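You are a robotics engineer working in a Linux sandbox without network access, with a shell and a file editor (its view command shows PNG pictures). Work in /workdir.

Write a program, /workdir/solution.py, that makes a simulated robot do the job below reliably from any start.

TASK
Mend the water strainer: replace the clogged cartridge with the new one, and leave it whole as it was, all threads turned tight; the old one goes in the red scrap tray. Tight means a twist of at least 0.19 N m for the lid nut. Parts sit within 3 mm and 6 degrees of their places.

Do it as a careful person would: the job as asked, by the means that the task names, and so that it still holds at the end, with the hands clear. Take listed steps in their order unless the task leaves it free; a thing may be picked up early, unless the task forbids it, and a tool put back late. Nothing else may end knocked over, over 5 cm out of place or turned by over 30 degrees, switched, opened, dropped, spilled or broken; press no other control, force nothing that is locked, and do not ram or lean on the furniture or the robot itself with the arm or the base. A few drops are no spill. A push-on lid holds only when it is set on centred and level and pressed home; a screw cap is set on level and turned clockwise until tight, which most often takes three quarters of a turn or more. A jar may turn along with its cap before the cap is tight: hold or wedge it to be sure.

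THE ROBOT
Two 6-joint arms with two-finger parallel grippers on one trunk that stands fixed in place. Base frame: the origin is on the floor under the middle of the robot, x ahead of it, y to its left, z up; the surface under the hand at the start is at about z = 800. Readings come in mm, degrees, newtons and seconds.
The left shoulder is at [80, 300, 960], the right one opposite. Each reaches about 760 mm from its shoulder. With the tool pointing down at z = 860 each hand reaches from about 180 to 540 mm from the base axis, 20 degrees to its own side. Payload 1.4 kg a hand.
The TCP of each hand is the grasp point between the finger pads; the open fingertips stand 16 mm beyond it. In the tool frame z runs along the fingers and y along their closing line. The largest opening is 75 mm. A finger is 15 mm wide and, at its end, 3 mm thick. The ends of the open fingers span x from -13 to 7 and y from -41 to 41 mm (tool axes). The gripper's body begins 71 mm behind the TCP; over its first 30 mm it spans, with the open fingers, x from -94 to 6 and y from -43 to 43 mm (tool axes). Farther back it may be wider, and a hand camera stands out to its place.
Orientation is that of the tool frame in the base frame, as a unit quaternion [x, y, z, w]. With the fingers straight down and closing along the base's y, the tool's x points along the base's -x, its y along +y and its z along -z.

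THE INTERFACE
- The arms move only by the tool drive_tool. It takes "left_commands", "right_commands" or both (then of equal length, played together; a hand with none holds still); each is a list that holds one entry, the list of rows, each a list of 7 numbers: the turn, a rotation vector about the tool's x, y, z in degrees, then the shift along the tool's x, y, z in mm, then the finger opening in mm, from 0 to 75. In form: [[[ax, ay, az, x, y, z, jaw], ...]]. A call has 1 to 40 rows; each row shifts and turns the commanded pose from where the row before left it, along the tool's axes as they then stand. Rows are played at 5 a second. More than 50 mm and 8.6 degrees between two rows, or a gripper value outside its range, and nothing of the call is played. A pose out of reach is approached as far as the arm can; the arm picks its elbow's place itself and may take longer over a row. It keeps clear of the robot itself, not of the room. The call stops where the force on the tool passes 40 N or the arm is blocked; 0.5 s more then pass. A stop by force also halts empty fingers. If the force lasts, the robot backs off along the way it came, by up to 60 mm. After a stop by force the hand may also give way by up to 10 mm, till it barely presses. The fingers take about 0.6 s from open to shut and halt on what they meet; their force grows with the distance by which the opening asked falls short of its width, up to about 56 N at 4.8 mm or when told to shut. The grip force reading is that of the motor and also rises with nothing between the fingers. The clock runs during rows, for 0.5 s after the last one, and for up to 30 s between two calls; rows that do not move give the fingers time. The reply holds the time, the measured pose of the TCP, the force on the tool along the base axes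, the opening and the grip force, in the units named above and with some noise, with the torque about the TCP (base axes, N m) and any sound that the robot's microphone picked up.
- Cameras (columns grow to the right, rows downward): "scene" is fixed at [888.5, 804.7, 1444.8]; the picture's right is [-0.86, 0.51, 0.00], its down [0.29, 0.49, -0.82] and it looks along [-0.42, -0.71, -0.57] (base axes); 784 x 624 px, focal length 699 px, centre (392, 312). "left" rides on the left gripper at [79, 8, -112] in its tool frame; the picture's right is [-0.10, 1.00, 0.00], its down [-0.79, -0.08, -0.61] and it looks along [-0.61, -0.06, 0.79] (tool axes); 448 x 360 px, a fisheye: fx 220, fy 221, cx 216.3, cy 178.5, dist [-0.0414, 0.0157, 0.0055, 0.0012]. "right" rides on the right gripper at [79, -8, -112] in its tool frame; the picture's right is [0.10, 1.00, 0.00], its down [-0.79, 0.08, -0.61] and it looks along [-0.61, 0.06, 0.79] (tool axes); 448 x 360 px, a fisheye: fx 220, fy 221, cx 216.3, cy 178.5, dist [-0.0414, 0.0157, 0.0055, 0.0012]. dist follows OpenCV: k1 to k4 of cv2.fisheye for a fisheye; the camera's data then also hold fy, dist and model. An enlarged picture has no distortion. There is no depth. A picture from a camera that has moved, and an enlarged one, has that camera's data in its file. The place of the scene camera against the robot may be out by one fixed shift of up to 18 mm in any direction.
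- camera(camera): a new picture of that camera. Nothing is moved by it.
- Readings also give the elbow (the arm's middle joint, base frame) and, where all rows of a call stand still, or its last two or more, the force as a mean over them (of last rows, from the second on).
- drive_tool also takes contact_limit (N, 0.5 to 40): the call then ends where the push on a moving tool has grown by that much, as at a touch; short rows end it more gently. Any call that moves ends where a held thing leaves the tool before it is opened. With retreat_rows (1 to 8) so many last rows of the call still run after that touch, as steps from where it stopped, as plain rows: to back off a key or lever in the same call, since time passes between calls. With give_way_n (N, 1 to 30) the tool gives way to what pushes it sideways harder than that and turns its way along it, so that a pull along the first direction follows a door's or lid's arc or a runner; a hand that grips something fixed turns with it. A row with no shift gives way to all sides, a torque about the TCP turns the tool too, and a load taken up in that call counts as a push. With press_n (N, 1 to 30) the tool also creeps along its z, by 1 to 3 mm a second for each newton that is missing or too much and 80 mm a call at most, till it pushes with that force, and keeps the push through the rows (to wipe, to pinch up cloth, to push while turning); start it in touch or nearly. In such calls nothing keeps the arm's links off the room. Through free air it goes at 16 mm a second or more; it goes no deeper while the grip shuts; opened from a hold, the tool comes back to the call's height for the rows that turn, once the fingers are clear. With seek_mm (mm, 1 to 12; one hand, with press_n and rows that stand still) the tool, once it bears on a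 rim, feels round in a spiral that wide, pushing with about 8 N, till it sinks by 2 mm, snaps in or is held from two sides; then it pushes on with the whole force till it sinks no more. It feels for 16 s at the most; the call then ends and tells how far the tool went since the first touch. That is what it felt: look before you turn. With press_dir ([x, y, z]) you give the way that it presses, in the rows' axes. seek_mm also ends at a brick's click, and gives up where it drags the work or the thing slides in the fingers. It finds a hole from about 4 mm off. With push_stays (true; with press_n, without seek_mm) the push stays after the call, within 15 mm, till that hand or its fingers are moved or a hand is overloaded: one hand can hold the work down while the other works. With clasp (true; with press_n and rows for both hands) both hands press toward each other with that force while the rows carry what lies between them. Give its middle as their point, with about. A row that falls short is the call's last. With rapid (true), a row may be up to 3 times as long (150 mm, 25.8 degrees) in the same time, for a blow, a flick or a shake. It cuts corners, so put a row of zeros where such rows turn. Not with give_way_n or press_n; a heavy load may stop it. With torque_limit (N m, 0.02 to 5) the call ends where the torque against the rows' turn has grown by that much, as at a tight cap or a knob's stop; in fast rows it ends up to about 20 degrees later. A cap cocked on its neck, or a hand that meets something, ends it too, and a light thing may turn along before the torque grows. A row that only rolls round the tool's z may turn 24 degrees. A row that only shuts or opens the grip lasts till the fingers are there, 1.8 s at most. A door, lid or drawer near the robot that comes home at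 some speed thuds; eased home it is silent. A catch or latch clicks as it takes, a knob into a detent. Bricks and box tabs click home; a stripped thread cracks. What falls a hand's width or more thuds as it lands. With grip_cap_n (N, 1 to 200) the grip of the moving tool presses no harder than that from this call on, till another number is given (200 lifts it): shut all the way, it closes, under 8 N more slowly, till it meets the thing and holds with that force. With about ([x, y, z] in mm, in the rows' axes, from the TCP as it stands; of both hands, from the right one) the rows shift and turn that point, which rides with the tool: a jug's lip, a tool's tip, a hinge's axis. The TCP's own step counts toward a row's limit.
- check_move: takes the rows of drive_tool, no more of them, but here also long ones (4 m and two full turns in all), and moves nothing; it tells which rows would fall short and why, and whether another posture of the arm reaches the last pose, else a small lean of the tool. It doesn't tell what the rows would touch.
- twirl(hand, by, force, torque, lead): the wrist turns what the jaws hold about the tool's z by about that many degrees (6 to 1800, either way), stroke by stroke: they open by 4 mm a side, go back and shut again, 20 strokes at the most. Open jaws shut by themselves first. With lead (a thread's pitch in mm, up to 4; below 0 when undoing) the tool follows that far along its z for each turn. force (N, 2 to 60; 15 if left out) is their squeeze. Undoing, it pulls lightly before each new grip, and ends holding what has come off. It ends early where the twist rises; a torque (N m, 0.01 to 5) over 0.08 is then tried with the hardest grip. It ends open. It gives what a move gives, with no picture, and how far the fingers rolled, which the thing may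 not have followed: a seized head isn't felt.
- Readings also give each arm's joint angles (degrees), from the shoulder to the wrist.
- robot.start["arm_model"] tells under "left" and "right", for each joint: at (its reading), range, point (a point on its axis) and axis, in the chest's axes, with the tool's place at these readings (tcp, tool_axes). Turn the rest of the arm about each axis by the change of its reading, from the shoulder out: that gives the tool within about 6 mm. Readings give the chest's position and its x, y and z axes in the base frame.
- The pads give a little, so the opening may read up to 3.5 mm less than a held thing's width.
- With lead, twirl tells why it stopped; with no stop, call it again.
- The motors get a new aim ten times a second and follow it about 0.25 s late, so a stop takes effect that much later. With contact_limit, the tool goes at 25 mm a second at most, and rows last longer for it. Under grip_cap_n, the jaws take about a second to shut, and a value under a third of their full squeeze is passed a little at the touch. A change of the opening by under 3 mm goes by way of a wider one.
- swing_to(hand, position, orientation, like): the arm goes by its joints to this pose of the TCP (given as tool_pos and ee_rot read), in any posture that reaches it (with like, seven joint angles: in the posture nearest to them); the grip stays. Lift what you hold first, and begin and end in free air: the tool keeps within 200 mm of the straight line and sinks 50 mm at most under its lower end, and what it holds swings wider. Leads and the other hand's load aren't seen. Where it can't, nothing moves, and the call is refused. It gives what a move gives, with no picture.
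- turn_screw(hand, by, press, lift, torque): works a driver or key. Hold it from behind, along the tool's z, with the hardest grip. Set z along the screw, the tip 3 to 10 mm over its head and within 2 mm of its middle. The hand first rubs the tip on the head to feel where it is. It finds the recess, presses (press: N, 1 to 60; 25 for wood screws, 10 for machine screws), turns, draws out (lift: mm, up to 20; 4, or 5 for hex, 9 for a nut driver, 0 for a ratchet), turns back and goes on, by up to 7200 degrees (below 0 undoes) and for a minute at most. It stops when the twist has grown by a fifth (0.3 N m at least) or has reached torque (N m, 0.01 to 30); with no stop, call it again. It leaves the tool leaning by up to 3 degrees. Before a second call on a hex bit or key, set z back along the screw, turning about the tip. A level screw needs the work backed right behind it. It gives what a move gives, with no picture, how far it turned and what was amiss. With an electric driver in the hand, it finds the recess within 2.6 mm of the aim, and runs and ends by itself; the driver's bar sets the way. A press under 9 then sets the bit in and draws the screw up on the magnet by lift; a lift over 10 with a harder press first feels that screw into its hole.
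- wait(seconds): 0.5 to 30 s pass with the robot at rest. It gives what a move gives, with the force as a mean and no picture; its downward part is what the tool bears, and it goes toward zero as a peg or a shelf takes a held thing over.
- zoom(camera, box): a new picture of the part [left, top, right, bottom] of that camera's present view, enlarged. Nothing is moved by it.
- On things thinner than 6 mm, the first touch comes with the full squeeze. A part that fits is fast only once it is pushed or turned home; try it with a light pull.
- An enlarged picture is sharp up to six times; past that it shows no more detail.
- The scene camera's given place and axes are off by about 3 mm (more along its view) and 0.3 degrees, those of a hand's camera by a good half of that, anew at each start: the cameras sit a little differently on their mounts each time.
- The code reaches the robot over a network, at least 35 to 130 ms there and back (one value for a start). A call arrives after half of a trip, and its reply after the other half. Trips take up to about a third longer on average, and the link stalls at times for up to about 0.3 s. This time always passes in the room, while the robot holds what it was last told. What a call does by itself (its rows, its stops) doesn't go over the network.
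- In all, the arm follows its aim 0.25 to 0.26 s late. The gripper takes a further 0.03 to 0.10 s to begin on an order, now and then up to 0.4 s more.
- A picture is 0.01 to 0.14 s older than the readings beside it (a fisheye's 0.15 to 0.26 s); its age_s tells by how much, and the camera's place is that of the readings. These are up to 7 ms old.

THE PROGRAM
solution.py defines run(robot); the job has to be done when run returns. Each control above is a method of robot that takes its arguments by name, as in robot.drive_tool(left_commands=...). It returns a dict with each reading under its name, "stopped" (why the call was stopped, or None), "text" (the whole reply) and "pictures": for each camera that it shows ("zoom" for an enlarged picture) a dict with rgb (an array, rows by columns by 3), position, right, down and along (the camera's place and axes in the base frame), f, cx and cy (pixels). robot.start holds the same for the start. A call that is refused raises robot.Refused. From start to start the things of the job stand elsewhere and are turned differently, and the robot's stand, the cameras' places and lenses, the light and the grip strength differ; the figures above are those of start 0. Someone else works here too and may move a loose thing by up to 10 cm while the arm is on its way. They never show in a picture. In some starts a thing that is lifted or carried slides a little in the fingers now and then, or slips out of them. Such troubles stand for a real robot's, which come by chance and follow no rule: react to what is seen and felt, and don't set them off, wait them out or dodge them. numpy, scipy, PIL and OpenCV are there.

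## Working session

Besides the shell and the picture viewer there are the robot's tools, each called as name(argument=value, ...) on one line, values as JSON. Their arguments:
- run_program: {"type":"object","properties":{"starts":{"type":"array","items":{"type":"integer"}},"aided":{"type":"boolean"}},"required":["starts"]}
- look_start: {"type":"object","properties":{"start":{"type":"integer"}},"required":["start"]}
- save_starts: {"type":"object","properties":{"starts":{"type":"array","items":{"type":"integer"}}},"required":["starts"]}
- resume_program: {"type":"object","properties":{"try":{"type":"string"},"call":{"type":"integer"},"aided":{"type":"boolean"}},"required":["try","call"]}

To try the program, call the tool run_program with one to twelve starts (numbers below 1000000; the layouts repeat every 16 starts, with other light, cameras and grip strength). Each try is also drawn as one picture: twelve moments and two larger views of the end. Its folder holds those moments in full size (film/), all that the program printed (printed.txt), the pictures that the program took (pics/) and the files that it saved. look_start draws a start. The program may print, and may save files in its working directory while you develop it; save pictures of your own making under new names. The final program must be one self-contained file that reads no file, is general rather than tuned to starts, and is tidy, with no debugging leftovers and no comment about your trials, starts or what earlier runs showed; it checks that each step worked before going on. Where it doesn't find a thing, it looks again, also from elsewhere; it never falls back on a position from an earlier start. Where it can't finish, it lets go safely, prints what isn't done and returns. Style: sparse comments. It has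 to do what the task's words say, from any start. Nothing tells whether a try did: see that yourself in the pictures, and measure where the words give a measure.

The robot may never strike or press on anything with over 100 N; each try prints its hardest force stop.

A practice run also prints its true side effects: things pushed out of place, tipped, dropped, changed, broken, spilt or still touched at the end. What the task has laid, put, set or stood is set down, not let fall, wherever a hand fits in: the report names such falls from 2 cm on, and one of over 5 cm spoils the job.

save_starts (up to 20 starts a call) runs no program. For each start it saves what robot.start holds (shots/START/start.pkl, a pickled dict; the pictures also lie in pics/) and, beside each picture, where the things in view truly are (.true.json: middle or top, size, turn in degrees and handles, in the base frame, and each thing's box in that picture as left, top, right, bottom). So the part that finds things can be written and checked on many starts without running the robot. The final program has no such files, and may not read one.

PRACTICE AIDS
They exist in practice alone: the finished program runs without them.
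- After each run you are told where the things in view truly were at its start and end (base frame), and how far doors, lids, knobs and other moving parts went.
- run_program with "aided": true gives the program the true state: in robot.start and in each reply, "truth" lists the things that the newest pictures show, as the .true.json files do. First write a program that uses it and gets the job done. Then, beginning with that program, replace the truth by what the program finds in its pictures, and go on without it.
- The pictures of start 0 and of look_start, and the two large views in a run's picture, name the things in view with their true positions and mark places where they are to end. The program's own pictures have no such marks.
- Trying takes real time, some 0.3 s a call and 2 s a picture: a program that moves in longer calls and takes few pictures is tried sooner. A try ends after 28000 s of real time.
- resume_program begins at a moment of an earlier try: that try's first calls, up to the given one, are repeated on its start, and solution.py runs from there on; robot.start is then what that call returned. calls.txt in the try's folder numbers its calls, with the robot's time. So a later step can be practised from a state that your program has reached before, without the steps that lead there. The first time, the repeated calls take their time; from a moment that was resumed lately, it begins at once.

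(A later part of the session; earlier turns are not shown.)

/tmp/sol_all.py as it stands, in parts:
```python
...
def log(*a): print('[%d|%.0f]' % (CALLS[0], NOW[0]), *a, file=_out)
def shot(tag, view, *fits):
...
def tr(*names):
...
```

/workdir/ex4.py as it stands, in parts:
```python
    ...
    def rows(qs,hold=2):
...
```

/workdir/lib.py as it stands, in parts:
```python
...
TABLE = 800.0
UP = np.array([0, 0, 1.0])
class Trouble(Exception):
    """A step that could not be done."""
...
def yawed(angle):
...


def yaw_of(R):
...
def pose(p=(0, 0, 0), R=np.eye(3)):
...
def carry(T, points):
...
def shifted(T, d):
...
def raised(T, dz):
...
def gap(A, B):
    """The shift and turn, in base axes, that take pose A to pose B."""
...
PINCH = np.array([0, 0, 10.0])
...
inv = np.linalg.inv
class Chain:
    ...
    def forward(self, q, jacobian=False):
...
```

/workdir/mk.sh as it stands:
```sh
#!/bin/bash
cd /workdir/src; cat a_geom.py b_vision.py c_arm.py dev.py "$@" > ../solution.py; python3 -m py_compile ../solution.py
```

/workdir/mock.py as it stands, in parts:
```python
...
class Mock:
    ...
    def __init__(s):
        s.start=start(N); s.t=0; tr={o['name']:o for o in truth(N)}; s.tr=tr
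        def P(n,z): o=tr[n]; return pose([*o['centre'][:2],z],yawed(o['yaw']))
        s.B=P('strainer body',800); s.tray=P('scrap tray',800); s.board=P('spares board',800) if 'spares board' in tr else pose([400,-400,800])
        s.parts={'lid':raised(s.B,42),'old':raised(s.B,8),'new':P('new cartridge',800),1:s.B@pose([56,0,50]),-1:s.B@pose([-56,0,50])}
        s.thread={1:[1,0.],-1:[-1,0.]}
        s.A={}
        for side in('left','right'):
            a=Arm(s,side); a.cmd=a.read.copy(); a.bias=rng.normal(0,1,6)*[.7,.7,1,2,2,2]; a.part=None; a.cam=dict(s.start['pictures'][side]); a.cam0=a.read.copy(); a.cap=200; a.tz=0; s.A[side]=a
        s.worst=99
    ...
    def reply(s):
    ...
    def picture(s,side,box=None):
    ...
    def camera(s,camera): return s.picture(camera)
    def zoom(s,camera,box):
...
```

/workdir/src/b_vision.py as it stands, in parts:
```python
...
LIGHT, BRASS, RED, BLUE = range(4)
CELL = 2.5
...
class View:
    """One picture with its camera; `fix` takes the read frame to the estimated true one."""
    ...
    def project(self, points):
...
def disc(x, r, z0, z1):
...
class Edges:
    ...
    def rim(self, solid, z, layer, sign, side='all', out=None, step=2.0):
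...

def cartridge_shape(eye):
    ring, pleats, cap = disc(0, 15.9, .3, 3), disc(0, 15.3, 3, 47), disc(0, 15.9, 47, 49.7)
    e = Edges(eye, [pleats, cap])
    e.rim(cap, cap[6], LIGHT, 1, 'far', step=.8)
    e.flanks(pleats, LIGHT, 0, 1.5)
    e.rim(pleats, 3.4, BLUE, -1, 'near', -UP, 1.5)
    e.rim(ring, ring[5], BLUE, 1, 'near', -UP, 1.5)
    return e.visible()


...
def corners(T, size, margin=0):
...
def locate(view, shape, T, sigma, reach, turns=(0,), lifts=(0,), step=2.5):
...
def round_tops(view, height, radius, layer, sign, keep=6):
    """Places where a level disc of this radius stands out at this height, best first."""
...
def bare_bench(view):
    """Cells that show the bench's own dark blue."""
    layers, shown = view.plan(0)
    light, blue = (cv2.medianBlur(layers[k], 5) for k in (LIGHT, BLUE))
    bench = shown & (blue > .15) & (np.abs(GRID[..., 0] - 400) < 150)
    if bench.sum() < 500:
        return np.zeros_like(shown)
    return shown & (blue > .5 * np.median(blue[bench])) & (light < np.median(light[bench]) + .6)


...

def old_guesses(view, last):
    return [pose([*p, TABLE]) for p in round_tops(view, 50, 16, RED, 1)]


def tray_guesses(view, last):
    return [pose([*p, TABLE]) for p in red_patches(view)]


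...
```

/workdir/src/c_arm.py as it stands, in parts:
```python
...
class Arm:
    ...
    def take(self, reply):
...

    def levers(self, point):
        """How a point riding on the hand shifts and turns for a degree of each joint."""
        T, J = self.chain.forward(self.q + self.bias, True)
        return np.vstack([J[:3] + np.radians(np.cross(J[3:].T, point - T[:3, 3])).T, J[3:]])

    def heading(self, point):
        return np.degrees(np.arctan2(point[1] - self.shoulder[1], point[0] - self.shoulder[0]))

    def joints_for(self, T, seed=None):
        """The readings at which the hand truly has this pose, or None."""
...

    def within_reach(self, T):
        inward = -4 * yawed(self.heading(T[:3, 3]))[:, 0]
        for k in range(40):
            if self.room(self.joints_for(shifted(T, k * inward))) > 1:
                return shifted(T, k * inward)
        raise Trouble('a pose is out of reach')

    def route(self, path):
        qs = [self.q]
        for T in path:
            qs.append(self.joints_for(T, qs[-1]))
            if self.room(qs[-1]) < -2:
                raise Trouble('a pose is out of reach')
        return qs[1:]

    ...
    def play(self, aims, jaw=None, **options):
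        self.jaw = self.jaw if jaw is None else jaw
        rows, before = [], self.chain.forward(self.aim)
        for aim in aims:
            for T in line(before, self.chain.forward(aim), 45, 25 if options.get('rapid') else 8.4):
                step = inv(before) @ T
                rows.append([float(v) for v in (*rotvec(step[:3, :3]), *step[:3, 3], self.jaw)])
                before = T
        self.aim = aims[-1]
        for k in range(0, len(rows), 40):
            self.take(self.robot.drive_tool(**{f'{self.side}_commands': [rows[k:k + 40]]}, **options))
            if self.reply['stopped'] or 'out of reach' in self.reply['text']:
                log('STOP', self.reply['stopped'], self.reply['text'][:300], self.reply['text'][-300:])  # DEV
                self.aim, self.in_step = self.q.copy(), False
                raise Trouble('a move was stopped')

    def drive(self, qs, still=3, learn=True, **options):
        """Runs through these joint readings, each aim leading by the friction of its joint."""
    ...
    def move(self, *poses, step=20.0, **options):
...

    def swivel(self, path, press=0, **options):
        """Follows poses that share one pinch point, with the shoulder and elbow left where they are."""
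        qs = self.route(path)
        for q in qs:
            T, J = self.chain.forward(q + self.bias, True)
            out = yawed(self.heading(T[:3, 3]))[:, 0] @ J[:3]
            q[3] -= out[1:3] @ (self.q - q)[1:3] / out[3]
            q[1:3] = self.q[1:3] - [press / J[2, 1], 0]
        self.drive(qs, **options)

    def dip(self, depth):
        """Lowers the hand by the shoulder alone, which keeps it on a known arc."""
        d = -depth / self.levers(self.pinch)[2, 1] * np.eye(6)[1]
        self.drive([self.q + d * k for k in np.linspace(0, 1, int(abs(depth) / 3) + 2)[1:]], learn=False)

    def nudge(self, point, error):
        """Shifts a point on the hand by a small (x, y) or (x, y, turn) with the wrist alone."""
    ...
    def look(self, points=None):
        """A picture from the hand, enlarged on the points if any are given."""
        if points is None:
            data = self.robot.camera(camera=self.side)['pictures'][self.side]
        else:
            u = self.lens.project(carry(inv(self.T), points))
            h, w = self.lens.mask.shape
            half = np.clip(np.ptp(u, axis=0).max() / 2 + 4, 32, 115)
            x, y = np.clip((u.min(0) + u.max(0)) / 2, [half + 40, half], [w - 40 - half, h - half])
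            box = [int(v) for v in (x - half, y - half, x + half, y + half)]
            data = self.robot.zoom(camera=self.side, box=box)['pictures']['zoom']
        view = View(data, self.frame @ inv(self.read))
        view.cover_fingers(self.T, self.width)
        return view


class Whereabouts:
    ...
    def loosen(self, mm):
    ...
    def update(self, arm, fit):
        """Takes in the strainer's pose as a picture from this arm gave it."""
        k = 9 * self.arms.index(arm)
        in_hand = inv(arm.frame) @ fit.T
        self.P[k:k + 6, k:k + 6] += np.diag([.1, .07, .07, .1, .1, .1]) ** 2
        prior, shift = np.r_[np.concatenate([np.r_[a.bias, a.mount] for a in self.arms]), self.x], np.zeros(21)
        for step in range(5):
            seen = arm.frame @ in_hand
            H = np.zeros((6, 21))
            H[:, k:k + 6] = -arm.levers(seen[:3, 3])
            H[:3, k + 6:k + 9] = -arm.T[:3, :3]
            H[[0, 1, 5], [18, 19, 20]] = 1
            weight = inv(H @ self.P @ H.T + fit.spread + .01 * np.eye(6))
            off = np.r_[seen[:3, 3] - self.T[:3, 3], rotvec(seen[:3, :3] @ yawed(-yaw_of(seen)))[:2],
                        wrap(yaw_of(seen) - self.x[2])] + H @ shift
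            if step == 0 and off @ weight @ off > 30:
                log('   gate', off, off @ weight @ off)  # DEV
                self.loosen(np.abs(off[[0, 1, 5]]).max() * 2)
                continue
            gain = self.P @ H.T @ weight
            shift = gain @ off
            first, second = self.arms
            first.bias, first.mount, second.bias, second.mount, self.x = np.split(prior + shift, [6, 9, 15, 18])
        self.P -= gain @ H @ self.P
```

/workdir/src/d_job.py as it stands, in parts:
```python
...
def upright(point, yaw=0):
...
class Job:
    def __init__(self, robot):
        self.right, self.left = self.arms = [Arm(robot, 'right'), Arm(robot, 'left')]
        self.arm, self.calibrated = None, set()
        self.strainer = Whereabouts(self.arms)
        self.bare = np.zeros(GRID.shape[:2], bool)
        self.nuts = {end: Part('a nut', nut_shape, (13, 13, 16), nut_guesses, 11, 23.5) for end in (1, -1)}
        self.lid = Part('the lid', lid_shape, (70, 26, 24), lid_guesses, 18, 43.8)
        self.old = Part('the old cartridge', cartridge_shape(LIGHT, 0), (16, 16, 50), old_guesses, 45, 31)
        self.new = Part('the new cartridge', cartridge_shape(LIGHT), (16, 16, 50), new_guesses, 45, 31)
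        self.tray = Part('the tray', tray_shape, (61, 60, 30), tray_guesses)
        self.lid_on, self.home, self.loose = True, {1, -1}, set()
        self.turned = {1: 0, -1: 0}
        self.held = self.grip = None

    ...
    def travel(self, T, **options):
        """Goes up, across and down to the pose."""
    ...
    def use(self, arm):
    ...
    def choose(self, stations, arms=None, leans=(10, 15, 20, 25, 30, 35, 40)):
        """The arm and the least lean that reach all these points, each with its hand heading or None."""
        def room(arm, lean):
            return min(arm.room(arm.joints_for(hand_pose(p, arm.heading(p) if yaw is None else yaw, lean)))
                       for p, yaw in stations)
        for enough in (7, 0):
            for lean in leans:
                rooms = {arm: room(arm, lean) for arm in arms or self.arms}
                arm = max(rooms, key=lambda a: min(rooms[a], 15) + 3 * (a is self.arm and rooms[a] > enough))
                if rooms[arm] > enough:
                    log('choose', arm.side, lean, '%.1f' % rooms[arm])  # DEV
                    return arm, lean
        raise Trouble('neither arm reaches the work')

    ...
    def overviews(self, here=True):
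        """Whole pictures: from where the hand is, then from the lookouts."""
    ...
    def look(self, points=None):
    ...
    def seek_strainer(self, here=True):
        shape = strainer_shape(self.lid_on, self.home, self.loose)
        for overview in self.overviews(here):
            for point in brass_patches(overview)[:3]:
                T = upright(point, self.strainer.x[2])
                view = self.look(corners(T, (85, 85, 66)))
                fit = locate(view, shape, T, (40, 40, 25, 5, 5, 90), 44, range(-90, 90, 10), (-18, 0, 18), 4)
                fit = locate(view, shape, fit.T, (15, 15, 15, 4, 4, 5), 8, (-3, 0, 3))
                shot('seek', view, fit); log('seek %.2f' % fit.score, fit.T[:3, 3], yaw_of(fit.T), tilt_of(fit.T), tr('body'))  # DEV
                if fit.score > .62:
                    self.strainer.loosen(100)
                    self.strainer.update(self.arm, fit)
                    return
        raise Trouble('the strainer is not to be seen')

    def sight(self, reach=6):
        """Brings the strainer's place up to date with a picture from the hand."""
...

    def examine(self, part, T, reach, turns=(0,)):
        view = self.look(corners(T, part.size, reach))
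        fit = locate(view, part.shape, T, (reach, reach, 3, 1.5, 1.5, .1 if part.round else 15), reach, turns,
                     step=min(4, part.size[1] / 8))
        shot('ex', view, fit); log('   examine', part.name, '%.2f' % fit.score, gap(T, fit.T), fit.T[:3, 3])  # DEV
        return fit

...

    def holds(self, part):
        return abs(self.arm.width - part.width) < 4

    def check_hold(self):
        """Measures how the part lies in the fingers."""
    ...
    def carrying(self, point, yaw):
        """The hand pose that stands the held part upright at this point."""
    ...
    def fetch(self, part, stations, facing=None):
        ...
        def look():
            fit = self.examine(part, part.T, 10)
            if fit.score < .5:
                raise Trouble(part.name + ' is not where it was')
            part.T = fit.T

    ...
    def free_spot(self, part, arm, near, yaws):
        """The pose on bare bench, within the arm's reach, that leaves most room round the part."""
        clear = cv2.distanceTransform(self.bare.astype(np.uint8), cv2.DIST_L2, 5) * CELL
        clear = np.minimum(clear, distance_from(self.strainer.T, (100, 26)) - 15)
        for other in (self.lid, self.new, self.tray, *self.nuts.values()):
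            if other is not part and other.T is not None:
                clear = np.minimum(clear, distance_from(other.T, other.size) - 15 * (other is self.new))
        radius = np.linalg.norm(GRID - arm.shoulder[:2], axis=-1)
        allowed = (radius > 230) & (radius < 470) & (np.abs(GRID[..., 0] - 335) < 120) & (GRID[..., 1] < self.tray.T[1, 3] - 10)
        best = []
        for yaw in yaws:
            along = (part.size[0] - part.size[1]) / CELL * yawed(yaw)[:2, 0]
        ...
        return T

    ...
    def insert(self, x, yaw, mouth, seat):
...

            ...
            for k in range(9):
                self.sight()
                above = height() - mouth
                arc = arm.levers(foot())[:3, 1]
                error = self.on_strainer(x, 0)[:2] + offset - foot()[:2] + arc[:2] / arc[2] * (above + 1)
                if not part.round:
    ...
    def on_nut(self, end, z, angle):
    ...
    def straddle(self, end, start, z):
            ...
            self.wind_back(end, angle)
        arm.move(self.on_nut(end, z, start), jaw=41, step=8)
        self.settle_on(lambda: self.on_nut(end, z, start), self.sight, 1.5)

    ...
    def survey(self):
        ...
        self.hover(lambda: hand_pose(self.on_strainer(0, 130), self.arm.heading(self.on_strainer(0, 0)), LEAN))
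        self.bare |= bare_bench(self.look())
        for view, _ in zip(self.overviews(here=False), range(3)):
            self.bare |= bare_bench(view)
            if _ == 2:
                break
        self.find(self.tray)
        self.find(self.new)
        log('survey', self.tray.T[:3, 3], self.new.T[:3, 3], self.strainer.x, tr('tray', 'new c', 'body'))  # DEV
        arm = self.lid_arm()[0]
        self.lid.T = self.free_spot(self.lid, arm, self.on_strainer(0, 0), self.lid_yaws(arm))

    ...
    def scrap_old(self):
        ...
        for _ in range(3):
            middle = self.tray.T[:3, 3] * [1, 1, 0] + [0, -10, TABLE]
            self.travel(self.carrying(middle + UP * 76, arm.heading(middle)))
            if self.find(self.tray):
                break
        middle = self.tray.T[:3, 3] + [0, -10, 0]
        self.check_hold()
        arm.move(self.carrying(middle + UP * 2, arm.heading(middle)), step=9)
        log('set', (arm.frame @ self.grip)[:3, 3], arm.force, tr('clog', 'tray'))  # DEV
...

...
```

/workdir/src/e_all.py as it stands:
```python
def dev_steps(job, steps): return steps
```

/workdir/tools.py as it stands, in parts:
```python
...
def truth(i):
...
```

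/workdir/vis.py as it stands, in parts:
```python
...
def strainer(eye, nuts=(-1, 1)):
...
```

View /workdir/v/a.png

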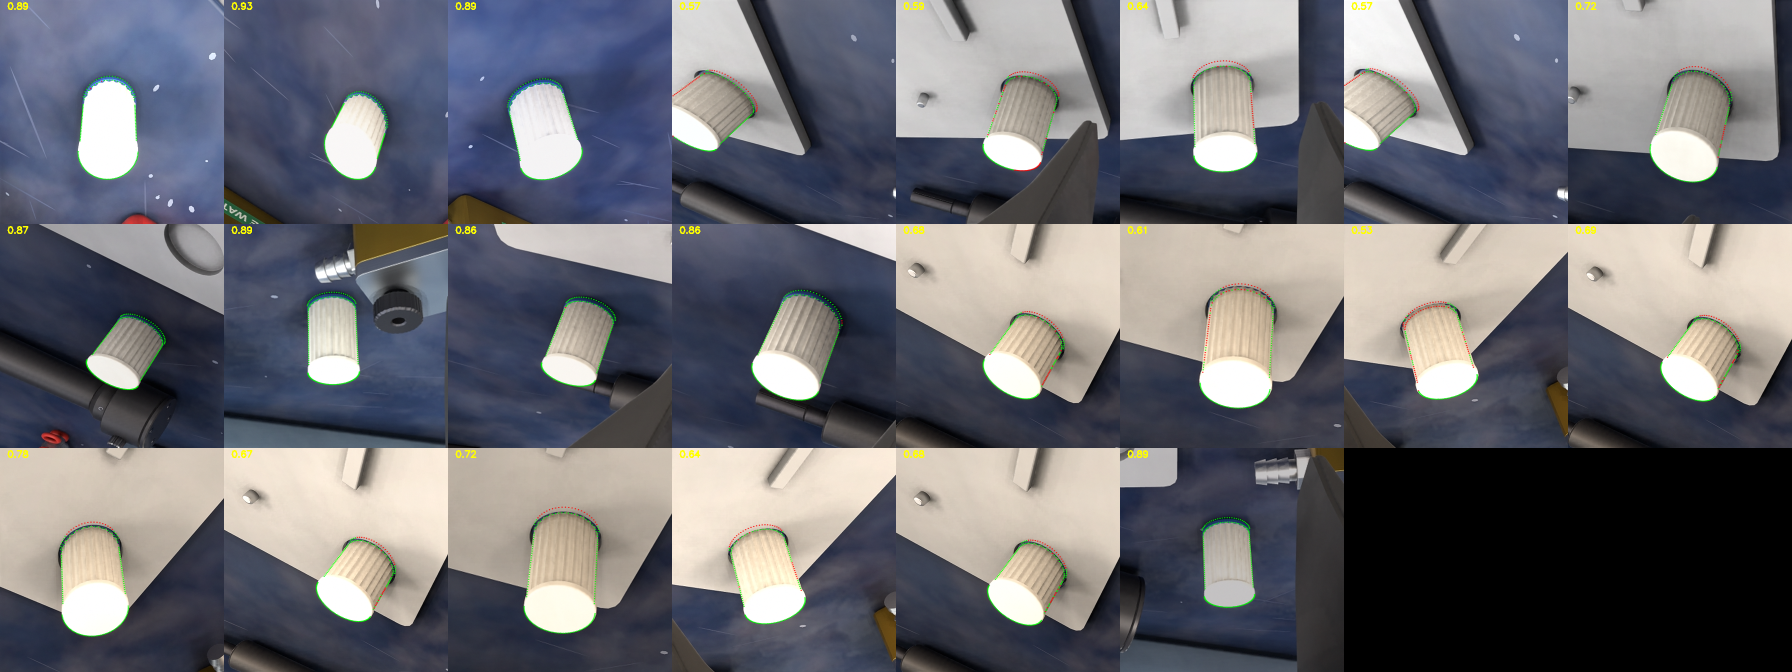

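```bash
cd /workdir && pkill -f mock.py; pkill -f "for i in 12"; cat > ed.py <<'E'
def edit(path, *pairs):
    s = open('/workdir/src/' + path).read()
    for old, new in zip(pairs[::2], pairs[1::2]):
        if isinstance(old, tuple):
            a = s.index(old[0]); old = s[a:s.index(old[1], a + 1)] if old[1] else s[a:]
        assert s.count(old) == 1, (s.count(old), old)
        s = s.replace(old, new)
    open('/workdir/src/' + path, 'w').write(s)
E
python3 - <<'E'
from ed import edit
edit('b_vision.py', "disc(0, 15.9, .3, 3), disc(0, 15.3, 3, 47)", "disc(0, 15.9, .6, 3), disc(0, 15.45, 3, 47)", "e.rim(pleats, 3.4, BLUE", "e.rim(disc(0, 15.3, 3, 47), 3.7, BLUE",
"    return shown & (blue > .5 * np.median(blue[bench])) & (light < np.median(light[bench]) + .6)",
"    return shown & (blue > .5 * np.median(blue[bench])) & (light < np.median(light[bench]) + .6)",
('def old_guesses','def tray_guesses'), '''def old_guesses(view, last):
    return [pose([*p, TABLE]) for p in round_tops(view, 50, 16, RED, 1)]


''')
edit('c_arm.py',
('    def levers','    def heading'), '''    def levers(self, point, q=None):
        """How a point riding on the hand shifts and turns for a degree of each joint."""
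        T, J = self.chain.forward((self.q if q is None else q) + self.bias, True)
        return np.vstack([J[:3] + np.radians(np.cross(J[3:].T, point - T[:3, 3])).T, J[3:]])

''',
('    def within_reach','    def route'), '''    def within_reach(self, T, room=6):
        """The pose, drawn toward the shoulder as far as is needed to keep the elbow bent."""
        inward = -2 * yawed(self.heading(T[:3, 3]))[:, 0]
        for k in range(80):
            if self.room(self.joints_for(shifted(T, k * inward))) > room:
                return shifted(T, k * inward)
        raise Trouble('a pose is out of reach')

''',
('    def swivel','    def dip'), '''    def swivel(self, path, press=0, **options):
        """Follows poses that share one pinch point, with the shoulder and elbow left where they are."""
        q, qs, free = self.q.copy(), [], [0, 3, 4, 5]
        kept = np.eye(6)[[0, 1, 3, 5]]
        kept[2, 3:] = yawed(self.heading(self.pinch))[:, 0]
        down = press / self.levers(self.pinch)[2, 1] * np.eye(6)[1]
        for T in path:
            for _ in range(3):
                now = self.chain.forward(q + self.bias)
                point = carry(now, PINCH)
                error = np.r_[carry(T, PINCH) - point, gap(now, T)[3:]]
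                q[free] += np.linalg.solve(kept @ self.levers(point, q)[:, free], kept @ error)
            qs.append(q - down)
        self.drive(qs, **options)

''',
('        if points is None:\n            data = self.robot.camera','        view = View(data'), '''        if points is not None:
            u = self.lens.project(carry(inv(self.T), points))
            h, w = self.lens.mask.shape
            half = np.clip(np.ptp(u, axis=0).max() / 2 + 4, 32, 115)
            x, y = np.clip((u.min(0) + u.max(0)) / 2, [half + 40, half], [w - 40 - half, h - half])
            box = [int(v) for v in (x - half, y - half, x + half, y + half)]
        for _ in range(4):
            before = self.read
            self.take(self.robot.camera(camera=self.side) if points is None else self.robot.zoom(camera=self.side, box=box))
            data = self.reply['pictures'][self.side if points is None else 'zoom']
            if np.abs(gap(before, self.read)).max() < .3:
                break
            log('   MOVING', gap(before, self.read), self.q)  # DEV
            self.play([self.aim] * 2)
''',
"        for k in range(0, len(rows), 40):\n", "        t0 = NOW[0]  # DEV\n        for k in range(0, len(rows), 40):\n",
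"                raise Trouble('a move was stopped')\n", "                raise Trouble('a move was stopped')\n        if NOW[0] - t0 > len(rows) * .2 + 2.2: log('   SLOW', len(rows), '%.1f' % (NOW[0] - t0), self.q)  # DEV\n",
"                self.loosen(np.abs(off[[0, 1, 5]]).max() * 2)\n", "                self.loosen(np.abs(off[[0, 1, 5]]).max() * 2)\n                self.P[k:k + 6, k:k + 6] += np.eye(6) * (np.abs(off[2:5]).max() / 5) ** 2\n",
)
edit('d_job.py',
"cartridge_shape(LIGHT, 0)", "cartridge_shape", "cartridge_shape(LIGHT)", "cartridge_shape",
"                    self.strainer.loosen(100)\n", "                    fit.spread *= 6\n                    self.strainer.loosen(100)\n",
('    def examine','    def holds'), '''    def examine(self, part, T, reach):
        """Fits the part's shape to an enlarged picture of the place T on the bench."""
        T = raised(upright(T[:3, 3], yaw_of(T)), 2 * (part is self.new))
        view = self.look(corners(T, part.size, reach))
        turns = (0,) if part.round else range(-48, 48, 6) if reach > 15 else (-5, 0, 5)
        fit = locate(view, part.shape, T, (reach, reach, 4, 1.5, 1.5, .1 if part.round else 30), reach, turns,
                     (-8, 0, 8) if part.round else (0,), min(4, part.size[1] / 8))
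        shot('ex', view, fit); log('   examine', part.name, '%.2f' % fit.score, gap(T, fit.T), fit.T[:3, 3])  # DEV
        return fit

    def spot(self, part, overview):
        """Tries the likeliest places of the part in a whole picture."""
        others = [p.T for p in self.nuts.values() if p is not part and p.T is not None]
        fits = []
        for T in part.guesses(overview, part.T)[:4]:
            if all(np.linalg.norm(gap(T, S)[:2]) > 18 for S in others):
                fits.append(self.examine(part, T, 16))
                if fits[-1].score > .62:
                    break
        best = max(fits, key=lambda fit: fit.score, default=None)
        if best and best.score > .52:
            part.T = best.T
            return True
        return False

    def find(self, part):
        """Looks where the part was, then all round; tells whether it was still there."""
        if part.T is not None:
            fit = self.examine(part, part.T, 14)
            if fit.score > .5:
                part.T = fit.T
                return True
        if not any(self.spot(part, overview) for overview in self.overviews()):
            raise Trouble(part.name + ' is not to be seen')
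        return False

''',
"            if fit.score < .5:\n                raise Trouble(part.name + ' is not where", "            if fit.score < .45:\n                raise Trouble(part.name + ' is not where",
"for enough in (7, 0):", "for enough in (10, 0):",
"        clear = cv2.distanceTransform(self.bare.astype(np.uint8), cv2.DIST_L2, 5) * CELL\n",
"""        rows = self.bare.sum(1)
        bench = self.bare & np.maximum.accumulate(rows > .4 * rows.max())[:, None]
        clear = cv2.distanceTransform(bench.astype(np.uint8), cv2.DIST_L2, 5) * CELL
""",
"        arm.move(self.on_nut(end, z, start), jaw=41, step=8)\n", "        arm.move(arm.within_reach(self.on_nut(end, z, start), 4), jaw=41, step=8)\n",
('        self.bare |= bare_bench(self.look())',"        log('survey'"), '''        self.bare |= bare_bench(self.look())
        for k, overview in enumerate(self.overviews(here=False)):
            self.bare |= bare_bench(overview)
            missing = [part for part in (self.tray, self.new) if part.T is None and not self.spot(part, overview)]
            if k >= 2 and not missing:
                break
        for part in missing:
            self.use(self.left)
            self.find(part)
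''',
"            middle = self.tray.T[:3, 3] * [1, 1, 0] + [0, -10, TABLE]\n            self.travel(self.carrying(middle + UP * 76, arm.heading(middle)))", "            middle = self.tray.T[:3, 3] * [1, 1, 0] + [0, -12, TABLE]\n            self.travel(self.carrying(middle + UP * 76, arm.heading(middle) / 2))",
"        middle = self.tray.T[:3, 3] + [0, -10, 0]\n", "        middle = self.tray.T[:3, 3] + [0, -12, 0]\n",
"arm.move(self.carrying(middle + UP * 2, arm.heading(middle)), step=9)", "arm.move(self.carrying(middle + UP * 2, arm.heading(middle) / 2), step=9)",
"        self.sight()\n        self.check_hold()\n        for _ in range(3):", "        self.sight()\n        shot('old', arm.look(corners(arm.frame @ self.grip, self.old.size, 8)))  # DEV\n        self.check_hold()\n        for _ in range(3):",
)
s=open('/workdir/mock.py').read()
s=s.replace("tr={o['name']:o for o in truth(N)}; s.tr=tr","tr={o['name']:o for o in truth(N)+truth((N+16)%32)}; s.tr=tr; tr.setdefault('scrap tray',dict(centre=[405,155],yaw=-90))")
open('/workdir/mock.py','w').write(s)
E
./mk.sh d_job.py e_all.py && export OMP_NUM_THREADS=1 OPENBLAS_NUM_THREADS=1 && (python3 mock.py 12 & python3 mock.py 4; wait) | cut -c1-400; grep -hE "choose|TROUBLE" /tmp/mock/12/out.txt | cut -c1-200; grep -c settle /tmp/mock/12/out.txt
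```

```text
4 t 676 calls 411 leaflet 99 {-1: [np.float64(-1.0), np.float64(-29.009714724356044)], 1: [np.float64(1.0), np.float64(-29.002994765888403)]} {'lid': [-0.0, 0.0, 42.0], 'old': [13.0, 4.0, 4.0], 'new': [-0.0, 0.0, 8.0], 1: [56.0, 0.0, 50.0], -1: [-56.0, 0.0, 50.0]} troubles 0
12 t 730 calls 461 leaflet 99 {-1: [np.float64(-1.0), np.float64(-29.01959013765297)], 1: [np.float64(1.0), np.float64(-29.011600800229033)]} {'lid': [0.0, -0.0, 42.0], 'old': [15.0, 0.0, 4.0], 'new': [0.0, -0.0, 8.0], 1: [56.0, -0.0, 50.0], -1: [-56.0, 0.0, 50.0]} troubles 0
[16|18] choose left 15 15.2
[16|18] choose right 10 18.6
[86|154] choose left 10 8.6
[161|297] choose left 15 13.7
[178|317] choose left 15 12.8
[195|337] choose right 20 18.2
[220|367] choose left 15 13.3
[244|395] choose left 15 14.6
[333|544] choose right 10 18.8
31
```

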